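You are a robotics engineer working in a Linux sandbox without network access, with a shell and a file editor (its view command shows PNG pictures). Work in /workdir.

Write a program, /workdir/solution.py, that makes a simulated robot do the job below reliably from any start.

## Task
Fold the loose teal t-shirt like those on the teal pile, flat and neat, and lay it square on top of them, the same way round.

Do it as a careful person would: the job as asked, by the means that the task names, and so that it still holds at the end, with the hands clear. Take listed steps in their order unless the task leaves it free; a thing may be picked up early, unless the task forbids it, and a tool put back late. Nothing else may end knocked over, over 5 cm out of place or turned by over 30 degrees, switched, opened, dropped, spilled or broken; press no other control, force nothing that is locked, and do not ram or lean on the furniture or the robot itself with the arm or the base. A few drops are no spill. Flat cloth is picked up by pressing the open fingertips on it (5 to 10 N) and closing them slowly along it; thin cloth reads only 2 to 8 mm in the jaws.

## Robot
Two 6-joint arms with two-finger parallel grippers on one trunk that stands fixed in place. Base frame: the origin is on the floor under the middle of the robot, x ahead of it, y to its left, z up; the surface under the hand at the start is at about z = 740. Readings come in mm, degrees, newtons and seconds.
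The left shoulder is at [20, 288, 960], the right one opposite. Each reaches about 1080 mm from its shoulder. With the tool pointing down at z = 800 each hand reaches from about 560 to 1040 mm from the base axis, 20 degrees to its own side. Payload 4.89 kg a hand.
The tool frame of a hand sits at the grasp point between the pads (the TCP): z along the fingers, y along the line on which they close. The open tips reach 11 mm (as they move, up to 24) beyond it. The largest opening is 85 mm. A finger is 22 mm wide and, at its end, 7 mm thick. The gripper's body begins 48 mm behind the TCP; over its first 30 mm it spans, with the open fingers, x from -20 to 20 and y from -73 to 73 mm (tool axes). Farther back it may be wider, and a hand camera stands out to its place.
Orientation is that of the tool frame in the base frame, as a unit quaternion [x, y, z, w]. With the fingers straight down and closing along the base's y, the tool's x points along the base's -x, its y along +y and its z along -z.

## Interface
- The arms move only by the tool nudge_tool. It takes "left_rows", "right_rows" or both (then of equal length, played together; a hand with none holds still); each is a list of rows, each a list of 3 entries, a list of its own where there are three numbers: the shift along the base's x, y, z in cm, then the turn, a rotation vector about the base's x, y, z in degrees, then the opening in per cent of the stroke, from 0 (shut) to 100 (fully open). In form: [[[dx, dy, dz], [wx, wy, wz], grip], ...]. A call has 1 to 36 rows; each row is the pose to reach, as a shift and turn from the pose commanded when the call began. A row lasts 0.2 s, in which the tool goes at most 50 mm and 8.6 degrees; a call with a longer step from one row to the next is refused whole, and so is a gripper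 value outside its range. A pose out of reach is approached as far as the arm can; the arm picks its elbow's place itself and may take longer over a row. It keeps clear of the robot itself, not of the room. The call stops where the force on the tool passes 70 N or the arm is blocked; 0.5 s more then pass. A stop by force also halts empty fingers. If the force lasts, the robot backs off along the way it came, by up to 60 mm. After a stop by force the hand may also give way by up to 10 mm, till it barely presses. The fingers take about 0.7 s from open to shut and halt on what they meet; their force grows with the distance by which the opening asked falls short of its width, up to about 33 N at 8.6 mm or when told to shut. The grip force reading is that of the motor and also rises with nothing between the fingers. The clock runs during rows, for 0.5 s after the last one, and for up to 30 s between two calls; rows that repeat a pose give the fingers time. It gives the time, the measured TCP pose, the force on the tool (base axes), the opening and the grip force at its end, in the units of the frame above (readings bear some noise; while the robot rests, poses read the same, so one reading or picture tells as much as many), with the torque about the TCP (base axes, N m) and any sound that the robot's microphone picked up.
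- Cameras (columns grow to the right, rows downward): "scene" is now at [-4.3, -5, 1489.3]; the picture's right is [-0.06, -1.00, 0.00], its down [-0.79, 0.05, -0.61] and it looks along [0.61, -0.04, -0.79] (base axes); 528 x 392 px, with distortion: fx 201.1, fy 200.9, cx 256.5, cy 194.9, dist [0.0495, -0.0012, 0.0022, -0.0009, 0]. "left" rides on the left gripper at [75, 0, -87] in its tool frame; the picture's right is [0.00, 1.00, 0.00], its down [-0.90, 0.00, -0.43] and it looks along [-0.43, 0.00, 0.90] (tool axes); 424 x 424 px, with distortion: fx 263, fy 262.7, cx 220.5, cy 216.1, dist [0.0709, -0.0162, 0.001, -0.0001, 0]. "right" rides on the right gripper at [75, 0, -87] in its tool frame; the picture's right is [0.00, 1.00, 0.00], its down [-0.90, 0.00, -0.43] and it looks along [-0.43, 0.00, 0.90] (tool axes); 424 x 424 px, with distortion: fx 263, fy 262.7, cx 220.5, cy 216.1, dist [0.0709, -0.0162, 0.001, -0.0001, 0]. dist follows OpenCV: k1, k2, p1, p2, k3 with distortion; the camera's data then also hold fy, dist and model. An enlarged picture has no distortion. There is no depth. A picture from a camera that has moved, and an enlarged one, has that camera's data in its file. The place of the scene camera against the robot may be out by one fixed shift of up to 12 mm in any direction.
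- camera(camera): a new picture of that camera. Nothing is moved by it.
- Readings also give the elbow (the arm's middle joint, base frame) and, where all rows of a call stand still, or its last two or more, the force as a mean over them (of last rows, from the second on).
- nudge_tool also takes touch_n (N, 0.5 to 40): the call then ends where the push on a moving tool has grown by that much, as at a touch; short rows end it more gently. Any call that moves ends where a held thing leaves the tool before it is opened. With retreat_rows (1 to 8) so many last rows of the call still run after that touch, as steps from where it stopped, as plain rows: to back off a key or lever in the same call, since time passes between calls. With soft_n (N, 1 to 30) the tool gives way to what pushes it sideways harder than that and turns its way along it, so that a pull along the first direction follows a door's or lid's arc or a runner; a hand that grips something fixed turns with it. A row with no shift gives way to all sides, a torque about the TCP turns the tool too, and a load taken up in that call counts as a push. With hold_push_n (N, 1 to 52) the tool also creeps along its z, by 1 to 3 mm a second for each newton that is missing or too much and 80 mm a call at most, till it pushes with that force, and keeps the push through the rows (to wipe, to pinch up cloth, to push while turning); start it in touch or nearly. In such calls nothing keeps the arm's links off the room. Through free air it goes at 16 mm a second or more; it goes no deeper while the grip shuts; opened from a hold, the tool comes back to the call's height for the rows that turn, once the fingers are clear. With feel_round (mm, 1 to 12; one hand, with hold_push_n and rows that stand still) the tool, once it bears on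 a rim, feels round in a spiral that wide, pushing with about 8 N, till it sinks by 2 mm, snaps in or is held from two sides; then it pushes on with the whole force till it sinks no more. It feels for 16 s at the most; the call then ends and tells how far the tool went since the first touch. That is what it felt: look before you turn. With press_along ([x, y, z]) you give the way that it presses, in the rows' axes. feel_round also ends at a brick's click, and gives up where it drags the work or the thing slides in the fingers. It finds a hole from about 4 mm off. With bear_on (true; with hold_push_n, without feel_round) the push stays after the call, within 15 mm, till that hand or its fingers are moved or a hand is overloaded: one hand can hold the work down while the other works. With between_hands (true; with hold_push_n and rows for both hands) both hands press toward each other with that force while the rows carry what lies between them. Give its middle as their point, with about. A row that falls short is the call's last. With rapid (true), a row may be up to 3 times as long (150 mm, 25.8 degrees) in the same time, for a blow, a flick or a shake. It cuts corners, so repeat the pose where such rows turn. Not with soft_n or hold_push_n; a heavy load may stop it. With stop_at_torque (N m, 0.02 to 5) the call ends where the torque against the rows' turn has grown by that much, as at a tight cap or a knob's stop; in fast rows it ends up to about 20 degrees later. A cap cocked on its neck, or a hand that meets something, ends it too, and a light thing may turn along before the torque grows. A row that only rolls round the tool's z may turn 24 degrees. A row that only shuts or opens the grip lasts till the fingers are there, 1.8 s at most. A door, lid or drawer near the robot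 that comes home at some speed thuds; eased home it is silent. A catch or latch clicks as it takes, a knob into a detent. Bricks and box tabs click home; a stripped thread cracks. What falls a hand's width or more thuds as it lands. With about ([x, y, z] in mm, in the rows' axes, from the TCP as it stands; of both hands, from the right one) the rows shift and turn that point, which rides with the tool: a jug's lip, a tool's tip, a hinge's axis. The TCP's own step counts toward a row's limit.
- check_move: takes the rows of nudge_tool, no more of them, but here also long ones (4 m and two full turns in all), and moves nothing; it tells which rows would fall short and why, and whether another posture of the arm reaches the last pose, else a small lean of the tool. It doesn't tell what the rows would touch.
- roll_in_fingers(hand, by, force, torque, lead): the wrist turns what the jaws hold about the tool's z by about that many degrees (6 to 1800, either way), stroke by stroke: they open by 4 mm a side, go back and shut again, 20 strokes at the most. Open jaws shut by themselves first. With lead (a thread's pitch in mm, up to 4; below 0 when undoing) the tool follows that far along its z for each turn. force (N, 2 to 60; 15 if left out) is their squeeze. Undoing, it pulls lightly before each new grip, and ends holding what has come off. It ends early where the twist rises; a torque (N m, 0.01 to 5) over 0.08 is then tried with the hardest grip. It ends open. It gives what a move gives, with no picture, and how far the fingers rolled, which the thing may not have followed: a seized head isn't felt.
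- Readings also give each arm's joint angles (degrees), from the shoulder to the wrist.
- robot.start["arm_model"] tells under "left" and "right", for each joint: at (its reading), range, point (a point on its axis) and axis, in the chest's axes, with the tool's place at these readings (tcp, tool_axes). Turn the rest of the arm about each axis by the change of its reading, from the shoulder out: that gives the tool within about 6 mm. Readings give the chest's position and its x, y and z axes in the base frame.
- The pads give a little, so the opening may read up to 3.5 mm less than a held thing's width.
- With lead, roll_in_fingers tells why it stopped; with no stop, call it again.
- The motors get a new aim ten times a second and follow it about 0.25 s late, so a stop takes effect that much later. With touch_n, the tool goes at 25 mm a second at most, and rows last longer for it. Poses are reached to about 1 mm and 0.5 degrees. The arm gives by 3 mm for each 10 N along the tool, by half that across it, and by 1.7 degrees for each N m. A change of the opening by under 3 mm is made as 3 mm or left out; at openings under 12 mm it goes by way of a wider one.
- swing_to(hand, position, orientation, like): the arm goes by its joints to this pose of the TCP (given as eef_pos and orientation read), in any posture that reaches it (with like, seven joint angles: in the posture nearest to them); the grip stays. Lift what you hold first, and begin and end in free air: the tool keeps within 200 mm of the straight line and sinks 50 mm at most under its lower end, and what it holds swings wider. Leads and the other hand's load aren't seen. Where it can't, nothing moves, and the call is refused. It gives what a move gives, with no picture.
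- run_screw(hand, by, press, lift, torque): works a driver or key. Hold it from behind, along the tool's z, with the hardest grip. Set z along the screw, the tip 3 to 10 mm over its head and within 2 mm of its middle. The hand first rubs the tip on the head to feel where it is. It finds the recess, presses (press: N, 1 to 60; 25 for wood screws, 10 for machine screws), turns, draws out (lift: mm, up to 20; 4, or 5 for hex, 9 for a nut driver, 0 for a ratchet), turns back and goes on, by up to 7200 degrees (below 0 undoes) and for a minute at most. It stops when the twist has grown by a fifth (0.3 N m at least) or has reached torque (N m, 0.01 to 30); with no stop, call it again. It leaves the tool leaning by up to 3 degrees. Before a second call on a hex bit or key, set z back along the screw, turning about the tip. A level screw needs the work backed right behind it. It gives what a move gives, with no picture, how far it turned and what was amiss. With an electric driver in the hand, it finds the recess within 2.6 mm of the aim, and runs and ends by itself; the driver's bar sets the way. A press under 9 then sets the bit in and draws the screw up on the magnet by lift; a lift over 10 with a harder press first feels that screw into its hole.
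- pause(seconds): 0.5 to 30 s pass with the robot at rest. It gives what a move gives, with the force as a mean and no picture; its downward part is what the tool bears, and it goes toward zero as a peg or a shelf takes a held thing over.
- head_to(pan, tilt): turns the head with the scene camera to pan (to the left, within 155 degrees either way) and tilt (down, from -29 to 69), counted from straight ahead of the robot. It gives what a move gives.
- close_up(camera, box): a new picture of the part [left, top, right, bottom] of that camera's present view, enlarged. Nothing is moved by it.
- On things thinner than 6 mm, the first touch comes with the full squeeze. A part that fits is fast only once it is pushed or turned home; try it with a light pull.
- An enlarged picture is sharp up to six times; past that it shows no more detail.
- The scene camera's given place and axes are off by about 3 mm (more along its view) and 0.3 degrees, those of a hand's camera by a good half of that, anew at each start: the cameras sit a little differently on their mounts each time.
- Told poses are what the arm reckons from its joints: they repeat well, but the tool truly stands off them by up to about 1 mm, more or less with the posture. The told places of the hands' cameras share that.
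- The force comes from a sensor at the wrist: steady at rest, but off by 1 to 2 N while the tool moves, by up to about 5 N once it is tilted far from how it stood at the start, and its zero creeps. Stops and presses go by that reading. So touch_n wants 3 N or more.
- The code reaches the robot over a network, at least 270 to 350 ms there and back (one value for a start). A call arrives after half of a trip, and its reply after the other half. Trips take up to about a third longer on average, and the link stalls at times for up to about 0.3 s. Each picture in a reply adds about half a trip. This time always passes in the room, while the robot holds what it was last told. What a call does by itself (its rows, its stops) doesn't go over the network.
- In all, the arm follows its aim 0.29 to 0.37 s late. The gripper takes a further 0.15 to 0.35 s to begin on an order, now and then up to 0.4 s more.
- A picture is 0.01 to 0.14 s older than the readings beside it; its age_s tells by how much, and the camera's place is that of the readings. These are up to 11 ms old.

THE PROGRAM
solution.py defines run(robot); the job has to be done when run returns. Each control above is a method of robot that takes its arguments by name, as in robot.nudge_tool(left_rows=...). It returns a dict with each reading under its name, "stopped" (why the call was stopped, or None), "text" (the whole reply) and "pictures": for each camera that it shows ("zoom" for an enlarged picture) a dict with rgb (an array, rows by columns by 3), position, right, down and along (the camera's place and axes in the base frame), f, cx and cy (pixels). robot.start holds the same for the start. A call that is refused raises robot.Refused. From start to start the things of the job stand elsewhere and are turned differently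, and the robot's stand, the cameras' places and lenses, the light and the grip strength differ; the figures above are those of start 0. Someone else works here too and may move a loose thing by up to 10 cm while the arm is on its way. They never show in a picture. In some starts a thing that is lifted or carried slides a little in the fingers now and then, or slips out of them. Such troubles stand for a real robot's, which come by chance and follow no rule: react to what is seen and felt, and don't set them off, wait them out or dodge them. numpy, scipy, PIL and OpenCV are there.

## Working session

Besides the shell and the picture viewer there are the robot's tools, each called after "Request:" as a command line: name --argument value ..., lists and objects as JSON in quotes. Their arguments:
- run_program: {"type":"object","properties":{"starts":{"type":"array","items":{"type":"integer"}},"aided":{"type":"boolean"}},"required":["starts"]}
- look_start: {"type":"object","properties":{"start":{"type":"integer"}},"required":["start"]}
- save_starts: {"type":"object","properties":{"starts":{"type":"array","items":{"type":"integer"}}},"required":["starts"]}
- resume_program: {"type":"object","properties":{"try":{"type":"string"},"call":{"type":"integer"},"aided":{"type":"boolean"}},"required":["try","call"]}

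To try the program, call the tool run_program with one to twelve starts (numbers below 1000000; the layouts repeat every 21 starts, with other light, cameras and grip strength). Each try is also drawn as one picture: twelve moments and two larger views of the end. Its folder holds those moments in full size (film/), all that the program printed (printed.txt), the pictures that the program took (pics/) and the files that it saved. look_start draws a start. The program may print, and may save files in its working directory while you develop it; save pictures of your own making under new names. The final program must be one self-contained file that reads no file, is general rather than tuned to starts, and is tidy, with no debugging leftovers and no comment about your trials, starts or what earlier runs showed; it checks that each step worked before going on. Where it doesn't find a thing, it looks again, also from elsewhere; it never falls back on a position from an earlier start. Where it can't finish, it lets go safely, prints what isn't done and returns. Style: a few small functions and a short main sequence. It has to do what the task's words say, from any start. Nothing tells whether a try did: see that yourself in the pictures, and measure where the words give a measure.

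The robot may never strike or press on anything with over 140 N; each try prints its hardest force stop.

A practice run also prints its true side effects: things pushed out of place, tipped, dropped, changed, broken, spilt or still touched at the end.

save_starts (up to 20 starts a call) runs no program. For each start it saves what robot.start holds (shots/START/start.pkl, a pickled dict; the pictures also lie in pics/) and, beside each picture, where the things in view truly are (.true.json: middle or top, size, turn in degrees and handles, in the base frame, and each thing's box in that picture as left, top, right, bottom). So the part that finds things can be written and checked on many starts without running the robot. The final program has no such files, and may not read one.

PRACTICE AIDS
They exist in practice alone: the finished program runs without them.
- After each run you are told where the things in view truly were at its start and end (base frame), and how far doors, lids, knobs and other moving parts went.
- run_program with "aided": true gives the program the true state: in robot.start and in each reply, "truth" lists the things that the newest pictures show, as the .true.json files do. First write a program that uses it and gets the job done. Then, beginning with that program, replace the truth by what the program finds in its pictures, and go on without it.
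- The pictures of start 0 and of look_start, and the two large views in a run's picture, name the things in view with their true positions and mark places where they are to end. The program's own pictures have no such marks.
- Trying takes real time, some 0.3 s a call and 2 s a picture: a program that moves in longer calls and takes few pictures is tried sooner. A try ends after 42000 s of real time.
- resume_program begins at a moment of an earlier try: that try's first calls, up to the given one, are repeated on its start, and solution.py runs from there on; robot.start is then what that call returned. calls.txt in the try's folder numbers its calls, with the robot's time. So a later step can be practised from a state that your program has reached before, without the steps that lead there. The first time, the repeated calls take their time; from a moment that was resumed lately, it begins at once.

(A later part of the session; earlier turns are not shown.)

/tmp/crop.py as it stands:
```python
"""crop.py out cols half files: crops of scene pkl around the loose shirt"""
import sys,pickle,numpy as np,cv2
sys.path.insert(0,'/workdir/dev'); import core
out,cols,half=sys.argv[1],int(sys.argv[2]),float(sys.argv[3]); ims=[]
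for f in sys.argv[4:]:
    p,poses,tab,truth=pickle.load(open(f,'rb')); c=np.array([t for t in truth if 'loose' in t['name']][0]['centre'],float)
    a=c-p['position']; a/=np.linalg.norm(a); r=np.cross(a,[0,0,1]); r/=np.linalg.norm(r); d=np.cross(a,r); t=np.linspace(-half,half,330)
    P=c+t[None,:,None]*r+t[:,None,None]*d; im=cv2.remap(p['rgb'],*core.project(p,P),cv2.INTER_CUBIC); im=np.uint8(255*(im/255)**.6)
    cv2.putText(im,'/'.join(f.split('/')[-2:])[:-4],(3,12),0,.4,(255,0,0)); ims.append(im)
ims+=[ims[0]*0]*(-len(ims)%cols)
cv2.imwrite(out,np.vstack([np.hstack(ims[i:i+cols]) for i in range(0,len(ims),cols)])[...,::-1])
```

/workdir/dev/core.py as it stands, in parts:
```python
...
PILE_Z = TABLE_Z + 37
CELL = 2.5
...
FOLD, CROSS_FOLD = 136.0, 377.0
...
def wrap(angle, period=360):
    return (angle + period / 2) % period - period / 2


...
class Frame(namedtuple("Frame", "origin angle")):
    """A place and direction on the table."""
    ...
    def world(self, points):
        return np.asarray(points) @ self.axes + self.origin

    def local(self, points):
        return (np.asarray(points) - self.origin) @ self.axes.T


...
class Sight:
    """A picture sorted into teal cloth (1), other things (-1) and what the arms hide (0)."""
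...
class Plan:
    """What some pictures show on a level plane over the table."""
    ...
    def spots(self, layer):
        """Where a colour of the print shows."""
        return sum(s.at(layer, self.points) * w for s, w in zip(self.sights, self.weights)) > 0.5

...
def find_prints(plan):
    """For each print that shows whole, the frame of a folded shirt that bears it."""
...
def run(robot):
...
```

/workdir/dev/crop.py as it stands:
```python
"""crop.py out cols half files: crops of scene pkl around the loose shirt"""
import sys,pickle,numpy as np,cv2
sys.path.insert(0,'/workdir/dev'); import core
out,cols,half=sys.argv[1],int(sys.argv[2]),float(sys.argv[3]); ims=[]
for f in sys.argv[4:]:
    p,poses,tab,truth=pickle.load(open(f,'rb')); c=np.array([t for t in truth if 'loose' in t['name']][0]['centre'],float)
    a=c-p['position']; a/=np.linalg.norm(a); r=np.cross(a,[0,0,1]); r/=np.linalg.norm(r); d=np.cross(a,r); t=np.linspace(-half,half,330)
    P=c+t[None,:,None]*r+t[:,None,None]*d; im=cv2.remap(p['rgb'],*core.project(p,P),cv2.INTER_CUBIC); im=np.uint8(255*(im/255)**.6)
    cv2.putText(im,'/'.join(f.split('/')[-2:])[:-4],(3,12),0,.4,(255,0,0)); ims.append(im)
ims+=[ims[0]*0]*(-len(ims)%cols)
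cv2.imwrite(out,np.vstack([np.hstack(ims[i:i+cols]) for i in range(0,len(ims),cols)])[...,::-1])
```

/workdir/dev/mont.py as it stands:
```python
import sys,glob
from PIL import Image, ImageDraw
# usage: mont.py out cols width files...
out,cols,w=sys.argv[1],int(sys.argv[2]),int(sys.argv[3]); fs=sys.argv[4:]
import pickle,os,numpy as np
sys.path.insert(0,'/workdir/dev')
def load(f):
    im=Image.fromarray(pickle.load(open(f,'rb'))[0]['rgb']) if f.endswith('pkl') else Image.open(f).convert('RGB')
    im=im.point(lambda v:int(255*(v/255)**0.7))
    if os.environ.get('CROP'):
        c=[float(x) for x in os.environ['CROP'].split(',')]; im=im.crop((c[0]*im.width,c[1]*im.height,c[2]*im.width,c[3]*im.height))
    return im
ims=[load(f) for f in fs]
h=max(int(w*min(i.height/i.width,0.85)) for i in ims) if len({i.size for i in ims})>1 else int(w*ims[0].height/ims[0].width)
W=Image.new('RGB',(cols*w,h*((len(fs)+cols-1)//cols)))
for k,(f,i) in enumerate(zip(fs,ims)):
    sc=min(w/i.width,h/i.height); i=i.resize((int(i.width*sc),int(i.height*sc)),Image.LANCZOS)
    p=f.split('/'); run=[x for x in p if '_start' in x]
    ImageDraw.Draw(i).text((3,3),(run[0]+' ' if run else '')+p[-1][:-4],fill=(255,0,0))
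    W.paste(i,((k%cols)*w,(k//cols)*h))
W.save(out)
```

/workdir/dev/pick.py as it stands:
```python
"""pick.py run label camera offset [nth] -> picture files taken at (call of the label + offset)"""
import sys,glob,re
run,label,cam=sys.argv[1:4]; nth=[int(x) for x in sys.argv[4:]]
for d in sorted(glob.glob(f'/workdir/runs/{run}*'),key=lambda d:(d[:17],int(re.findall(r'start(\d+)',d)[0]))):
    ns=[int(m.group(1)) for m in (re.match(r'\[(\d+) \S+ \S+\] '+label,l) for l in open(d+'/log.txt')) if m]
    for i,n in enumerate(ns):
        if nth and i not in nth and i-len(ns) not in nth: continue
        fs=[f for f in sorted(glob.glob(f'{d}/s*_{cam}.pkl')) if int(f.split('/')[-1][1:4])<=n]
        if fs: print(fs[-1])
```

View /tmp/a.png

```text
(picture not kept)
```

```bash
cd /workdir
cd dev; cat > /tmp/q.py <<'E'
import sys,re,glob,pickle,numpy as np
sys.path.insert(0,'/workdir/dev'); import devrun
from core import *
for d in sorted(glob.glob('/workdir/runs/008*')):
    L=open(d+'/log.txt').read().split('\n'); l=[x for x in L if '] packet' in x]
    if not l: continue
    n=int(l[0][1:].split()[0]); m=re.findall(r'Frame\(\[(.*?)\],(.*?)\)',l[0])[0]; fold=Frame(np.array(m[0].split(),float),float(m[1]))
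    p,poses,tab,truth=pickle.load(open(f'{d}/s{n:03d}_left.pkl','rb'))
    pr=find_prints(Plan([Sight(p,poses)],tab,765))
    print(d[-3:],[(fold.local(q.world([-18,0])).round().tolist(),round(wrap(q.angle-fold.angle),1)) for q in pr],[x.split('stacked')[1][:50] for x in L if '] stacked' in x][:1],[x.split(']')[1] for x in L if 'near edge' in x],[x.split(']')[1] for x in L if '] hanging' in x])
E
python /tmp/q.py; grep -h -A1 "\] both sides" ../runs/008*/log.txt | grep -v -e "^--" | sed 's/.*\[\[/[/' | paste - -;  grep -h -A2 "\] both sides" ../runs/008*/log.txt | grep -o "top_z': [0-9]*" | tr '\n' ' '; echo; grep -h -A1 "\] one side" ../runs/008*/log.txt | grep -o "top_z': [0-9]*" | tr '\n' ' '
```

```text
147 [([144.0, -9.0], 8.2)] [' [(array([-24.9,  -8.7]), 7.842746431236407)] 3.62'] [' near edge -138.96 -0.87'] [' hanging 646.02']
148 [([119.0, -7.0], 3.5)] [' [(array([-35.3,  -7.8]), 3.008449629243813)] 3.75'] [' near edge -131.60 -1.10'] [' hanging 645.38']
149 [([139.0, -13.0], 6.9)] [' [(array([-21.5,  -2.1]), 3.469398618457177)] 17.3'] [' near edge -134.90 -1.72'] [' hanging 645.82']
153 [([130.0, 12.0], -2.0)] [' [(array([-40.7,   5. ]), 3.7215023500264692)] 0.3'] [' near edge -125.32 0.18'] [' hanging 646.34']
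154 [([140.0, 22.0], 14.2)] [' [(array([-24.6,  -5.3]), 5.835645367240517)] 0.12'] [' near edge -138.49 -2.18'] [' hanging 645.92']
155 [([140.0, -6.0], -0.0)] [' [(array([-31. , -13.4]), 0.48596244417012713)] 1.'] [' near edge -125.56 0.64'] [' hanging 646.45']
156 [([123.0, -9.0], 7.6)] [] [' near edge -112.72 3.20'] [' hanging 645.88']
159 [] [' [(array([29.8, -5.2]), 1.8733772090058096)] 15.50'] [' near edge -136.03 0.13'] [' hanging 646.44']
165 [([135.0, -9.0], 4.7)] [' [(array([-32.2,  -3.6]), 9.956811105653799)] 6.62'] [' near edge -133.93 -0.74'] [' hanging 646.04']
167 [] [' [(array([-40. ,  -9.2]), 6.864417914827925)] 11.8'] [' near edge -130.58 -1.69'] [' hanging 646.00']
[-137.6 -137.4 -139.1 -136.4 -140.8 -143.  -135. ]	 [ 132.6  135.5  141.   144.   144.4  137.4  130.2]]
[-136.1 -137.5 -138.7 -137.7 -139.2 -138.1 -134.4]	 [ 129.4  135.5  141.6  140.2  138.9  135.   123.3]]
[-138.  -138.4 -136.7 -134.8 -142.6 -138.  -141.5]	 [ 130.2  134.6  144.   148.5  147.9  139.8  131.7]]
[-133.3 -137.8 -137.3 -136.7 -141.3 -138.3 -135.3]	 [ 136.8  137.3  140.3  143.3  143.8  134.3  119.8]]
[-140.4 -137.3 -136.8 -136.3 -143.2 -142.7 -137.2]	 [ 130.   138.1  141.1  144.1  144.7  140.2  130.7]]
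[-139.1 -140.  -138.9 -132.6 -141.2 -142.4 -141. ]	 [ 126.5  132.8  139.1  148.   149.3  147.7  131.9]]
[-139.5 -134.9 -134.8 -133.  -140.8 -141.3 -139.1]	 [ 124.3  131.1  136.3  138.5  142.8  140.1  136.8]]
[-133.2 -135.2 -132.3 -129.4 -131.4 -131.  -138.1]	 [ 125.2  130.6  133.5  131.5  136.9  134.8  132.2]]
[-132.8 -138.4 -138.9 -136.9 -142.4 -140.4 -133.4]	 [ 129.9  134.4  138.9  145.9  142.8  134.8  126.8]]
[-136.8 -138.9 -138.4 -140.5 -140.1 -139.6 -134.2]	 [ 133.6  138.7  142.   147.1  145.3  140.7  133.5]]
[-138.4 -140.5 -137.3 -134.7 -139.3 -141.4 -136. ]	 [ 127.   134.9  142.8  145.7  146.1  139.   131.8]]
top_z': 772 top_z': 773 top_z': 773 top_z': 774 top_z': 774 top_z': 777 top_z': 782 top_z': 785 top_z': 776 top_z': 775 top_z': 769 
top_z': 772 top_z': 773 top_z': 773 top_z': 776 top_z': 773 top_z': 778 top_z': 776 top_z': 783 top_z': 777 top_z': 775 top_z': 771 
```

```bash
cd /workdir; cut -c1-190 runs/008_start153/log.txt | grep -v "  T {" | head -90
```

```text
[0 0s 0] table (90.10278, Table(near=175, far=895, right=-690, left=520))
[1 3s 8]   . l[485, 140, 1230, 0, 0, 0] w85.2 F[0.0, -0.1, -0.2] r[485, -350, 1230, 0, 0, 0] w85.2 F[0.7, -1.3, -0.1]
[3 3s 12] pile Frame([ 423. -445.],6.0) Frame([ 426. -444.],5.9) 0.63
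[5 8s 25]   . l[350, 43, 1000, 8, 0, 0] w85.2 F[0.2, 0.2, 0.2] r[430, -400, 1150, 0, 0, 0] w85.2 F[0.2, -0.6, 0.5]
[6 8s 27] tip [370.9  42.8] [371.2  40.3]
[7 11s 93]   . l[376, 41, 764, 0, 0, 9] w50.5 F[-0.3, -0.1, -0.2] r[430, -400, 1150, 0, 0, 0] w85.2 F[0.3, -1.0, 0.0]
[8 13s 241]   . l[376, 41, 764, 0, 0, 9] w4.3 F[-1.0, -1.6, 7.7] r[430, -400, 1150, 0, 0, 0] w85.2 F[0.5, -1.1, 0.0]
[9 21s 962]   . l[601, 1, 1720, 80, -42, -28] w4.3 F[-0.1, -0.9, 1.1] r[625, -239, 963, 21, 66, 71] w85.2 F[2.4, -2.9, 4.3]
[12 24s 1188]   . l[601, 1, 1720, 80, -42, -28] w4.3 F[0.0, -0.8, 1.1] r[559, -165, 1052, 48, 57, 50] w85.2 F[3.5, -2.9, 3.9]
[13 24s 1215] lowest [ 643.2  -64.9 1051.5] [ 643.   -47.  1051.1]
[14 27s 1389]   . l[601, 1, 1720, 80, -42, -28] w4.3 F[0.3, -0.4, 1.2] r[644, -45, 1051, 48, 57, 50] w85.2 F[3.3, -2.9, 3.3]
[15 33s 1833]   . l[601, 1, 1720, 80, -42, -28] w4.3 F[0.1, -0.9, 1.1] r[645, -45, 1051, 48, 57, 50] w4.3 F[2.7, -2.5, 3.4]
[16 33s 1851] took
[16 33s 1851] span 671.99
[17 38s 2116]   . l[829, 376, 1331, 25, -23, -50] w4.3 F[-1.0, -0.6, 1.0] r[830, -305, 1330, 25, 23, 50] w4.3 F[1.9, -0.1, 0.3]
[18 40s 2318]   . l[830, 421, 1331, 25, -23, -50] w4.3 F[-0.9, -2.8, 1.2] r[830, -350, 1330, 25, 23, 50] w4.7 F[1.5, 2.1, 0.5]
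[19 40s 2345] diagonal [  0  25  50  80 115 155 200 390 390 380 365 355 340 320 295 270 225 205  85   0] 1730.25 73.12 211.25
[20 46s 2619]   . l[350, 407, 845, 0, 0, -50] w4.3 F[0.1, -0.6, -0.7] r[350, -336, 845, 0, 0, 50] w4.3 F[0.5, 0.7, 0.1]
[21 48s 2746]   . l[350, 407, 845, 0, 0, -50] w4.3 F[0.5, -0.1, 0.1] r[350, -336, 845, 0, 0, 50] w85.2 F[0.2, -0.2, -0.1]
[22 51s 2950]   . l[350, 407, 845, 0, 0, -50] w4.3 F[0.0, 0.0, -0.5] r[642, 38, 1100, 6, 2, 0] w85.2 F[0.4, -0.6, 0.5]
[23 51s 2978] cuff [ -69.8 -293.7] Frame([ 584. -244.],127.3)
[24 55s 3137]   . l[350, 407, 845, 0, 0, -50] w4.3 F[0.5, 0.4, -0.1] r[658, -118, 767, 0, 0, -53] w40.3 F[0.1, -0.4, 0.4]
[25 57s 3239]   . l[350, 407, 845, 0, 0, -50] w4.3 F[0.3, 0.1, -0.1] r[658, -118, 766, 0, 0, -53] w3.7 F[1.4, -1.2, 5.9]
[26 63s 3553]   . l[845, 413, 1362, 30, 0, -90] w4.3 F[-0.1, -0.6, -0.3] r[844, -229, 1288, 24, 0, -90] w3.7 F[1.5, 0.6, -0.4]
[27 63s 3565] hanging 646.34
[28 69s 3929]   . l[400, 413, 774, 8, 6, -90] w4.3 F[-0.6, 0.3, 0.3] r[340, -228, 775, 16, -8, -90] w3.7 F[1.7, 0.0, 0.5]
[28 69s 3929] laid Frame([ 476. -278.],90.0)
[29 71s 4041]   . l[400, 414, 774, 8, 6, -90] w28.5 F[0.7, 0.9, 0.4] r[340, -228, 774, 16, -8, -90] w27.6 F[0.8, -0.6, -0.3]
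[30 76s 4134]   . l[466, 282, 1200, 1, 0, 0] w85.2 F[0.3, 0.1, -0.4] r[466, -138, 1201, 1, 0, 0] w84.9 F[0.2, -1.2, -0.3]
[32 76s 4140] one side Frame([ 451. -303.],88.8) 0.00 [0. 0.]
[32 76s 4140] near edge -125.32 0.18
[33 81s 4180]   . l[674, 374, 766, 0, 0, 89] w40.0 F[-0.3, 0.3, 1.3] r[794, -102, 765, 0, 0, 89] w40.3 F[0.6, -1.0, 1.8]
[34 87s 4625]   . l[674, 374, 766, 0, 0, 89] w4.0 F[-1.2, 0.5, 6.7] r[793, -101, 767, 0, 0, 89] w5.9 F[-0.2, -1.0, 6.5]
[35 91s 4887]   . l[571, 376, 777, 30, -1, 89] w4.0 F[0.1, -0.2, 0.8] r[428, -94, 777, 30, -1, 88] w4.7 F[2.0, -0.5, 0.6]
[36 91s 4909] flap
[37 94s 5015]   . l[571, 376, 777, 30, -1, 89] w27.9 F[0.0, 0.5, 0.8] r[428, -94, 777, 30, -1, 88] w27.9 F[2.2, -0.9, 0.3]
[38 98s 5144]   . l[413, 257, 1200, 1, 0, 0] w85.2 F[0.4, 0.8, -0.3] r[404, -162, 1200, 1, 0, 0] w85.2 F[-0.3, -0.1, 0.1]
[40 98s 5149] both sides Frame([ 465. -302.],88.3) [0.  2.5] [[-140.4 -137.3 -136.8 -136.3 -143.2 -142.7 -137.2]
 [ 130.   138.1  141.1  144.1  144.7  140.2  130.7]]
[41 104s 5270]   . l[582, -237, 766, 0, 0, -2] w49.9 F[0.0, -0.2, 1.3] r[360, -230, 766, 0, 0, -2] w49.3 F[0.0, -1.4, 3.4]
[42 110s 5699]   . l[583, -237, 768, 0, 0, -2] w4.7 F[-0.1, 0.2, 5.9] r[361, -230, 769, 0, 0, -2] w4.3 F[1.6, -0.6, 7.4]
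[43 117s 6090]   . l[604, 346, 783, -12, -34, -2] w4.7 F[-0.2, -0.1, 1.4] r[384, 342, 787, -19, 1, -2] w4.0 F[-0.9, -0.6, 3.0]
[44 117s 6111] flap
[45 119s 6244]   . l[603, 346, 783, -12, -34, -2] w27.9 F[0.2, 0.3, 1.3] r[384, 342, 787, -19, 1, -2] w27.9 F[-1.2, -0.7, 1.1]
[46 125s 6365]   . l[450, 400, 1150, 0, 0, 0] w83.1 F[-0.3, 0.8, 0.2] r[418, -449, 1200, -6, 1, 0] w85.2 F[0.0, -1.1, 0.4]
[47 126s 6368]   . l[450, 400, 1150, 0, 0, 0] w83.1 F[-0.2, 0.4, -0.1] r[419, -448, 1200, -6, 0, 0] w85.2 F[-0.3, -0.5, -0.5]
[48 126s 6370] pile Frame([ 423. -446.],6.0) Frame([ 425. -446.],6.3) 0.87
[48 126s 6370] goal Frame([ 425. -446.],6.3) [0. 0.]
[49 130s 6378]   . l[430, 175, 1150, 2, 0, 0] w83.1 F[0.4, 0.8, 0.2] r[450, -401, 1149, 0, 0, 0] w85.2 F[-0.3, -0.8, -0.1]
[50 130s 6380] packet Frame([482.  70.],448.7) [0. 0.] [[ -0.1  -0.8  -0.1   5.7  10. ]
 [322.6 321.8 320.  338.5 325.2]] [[-145.3 -140.2 -140. ]
 [ 159.8  147.6  145.1]]
[51 135s 6432]   . l[360, 99, 771, 30, -1, -2] w56.1 F[-0.4, 1.9, 6.1] r[580, 84, 768, 0, 0, -2] w55.5 F[-0.7, -0.5, 4.6]
[52 138s 6700]   . l[360, 99, 774, 30, -1, -1] w7.8 F[0.6, -0.4, 7.2] r[580, 85, 772, 0, 0, -2] w8.4 F[-1.6, 1.3, 8.0]
[53 141s 6965]   . l[358, 96, 1153, 30, -1, -2] w7.1 F[-0.1, -0.1, 0.6] r[581, 87, 1155, 0, 0, -2] w8.1 F[-0.4, -0.8, -0.5]
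[54 141s 6991] lifted
[55 148s 7718]   . l[601, -310, 1155, 3, -30, -83] w6.8 F[-0.5, -0.1, 0.6] r[625, -531, 1158, 0, 0, -84] w7.8 F[0.5, 0.4, -0.1]
[58 148s 7839] over
[59 153s 8435]   . l[274, -342, 814, -24, -54, -84] w6.8 F[4.9, -0.2, 8.4] r[290, -570, 820, 1, 6, -84] w8.1 F[1.0, -0.3, 2.0]
[60 153s 8484] down
[61 157s 8921]   . l[273, -341, 816, -24, -54, -84] w27.9 F[-0.3, -0.1, 3.7] r[290, -570, 820, 1, 6, -84] w27.9 F[-0.3, -0.1, 1.3]
[62 164s 9057]   . l[450, 399, 1145, -1, 0, 0] w85.2 F[0.7, 0.2, 0.1] r[419, -452, 1199, -5, 0, 0] w85.2 F[0.5, -1.2, 0.5]
[64 164s 9062] stacked [(array([-40.7,   5. ]), 3.7215023500264692)] 0.38
[64 164s 9062] END ok
```

```bash
cd /workdir
cd dev; cat > /tmp/q.py <<'E'
import sys,re,glob,pickle,numpy as np,subprocess
sys.path.insert(0,'/workdir/dev'); import devrun,core
from core import *
for cam in ('left','right','scene'):
  for f in subprocess.run(['python','pick.py','008','over',cam,'0'],capture_output=True,text=True).stdout.split():
    p,poses,tab,truth=pickle.load(open(f,'rb')); d=f.rsplit('/',1)[0]; n=int(f.split('/')[-1][1:4])
    l=[l for l in open(d+'/log.txt') if re.match(r'\[\d+ .*\] pile',l) and int(l[1:].split()[0])<=n][-1]
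    m=re.findall(r'Frame\(\[(.*?)\],(.*?)\)',l)[-1]; pile=Frame(np.array(m[0].split(),float),float(m[1]))
    plan=Plan([Sight(p,poses)],tab,PILE_Z)
    print(cam,d[-3:],plan.spots('orange').sum()*CELL**2,[(pile.local(q.origin).round().tolist(),round(wrap(q.angle-pile.angle),1)) for q in find_prints(plan)])
E
python /tmp/q.py; python mont.py /tmp/a.png 5 300 $(python pick.py 008 over left 0)
```

```text
left 147 0.0 []
left 148 0.0 []
left 149 0.0 []
left 153 0.0 []
left 154 0.0 []
left 155 0.0 []
left 156 0.0 []
left 159 0.0 []
left 165 4668.75 [([6.0, 3.0], -0.7)]
left 167 0.0 []
right 147 0.0 []
right 148 0.0 []
right 149 0.0 []
right 153 0.0 []
right 154 4993.75 [([7.0, -1.0], -0.6)]
right 155 0.0 []
right 156 0.0 []
right 159 0.0 []
right 165 0.0 []
right 167 0.0 []
scene 147 0.0 []
scene 148 4506.25 [([11.0, -3.0], -0.9)]
scene 149 4931.25 [([17.0, -14.0], 0.1)]
scene 153 0.0 []
scene 154 3887.5 [([6.0, 3.0], -2.1)]
scene 155 2293.75 []
scene 156 4393.75 [([26.0, 4.0], 1.4)]
scene 159 3137.5 []
scene 165 4387.5 [([23.0, -4.0], -0.6)]
scene 167 4775.0 [([6.0, 1.0], -0.7)]
```

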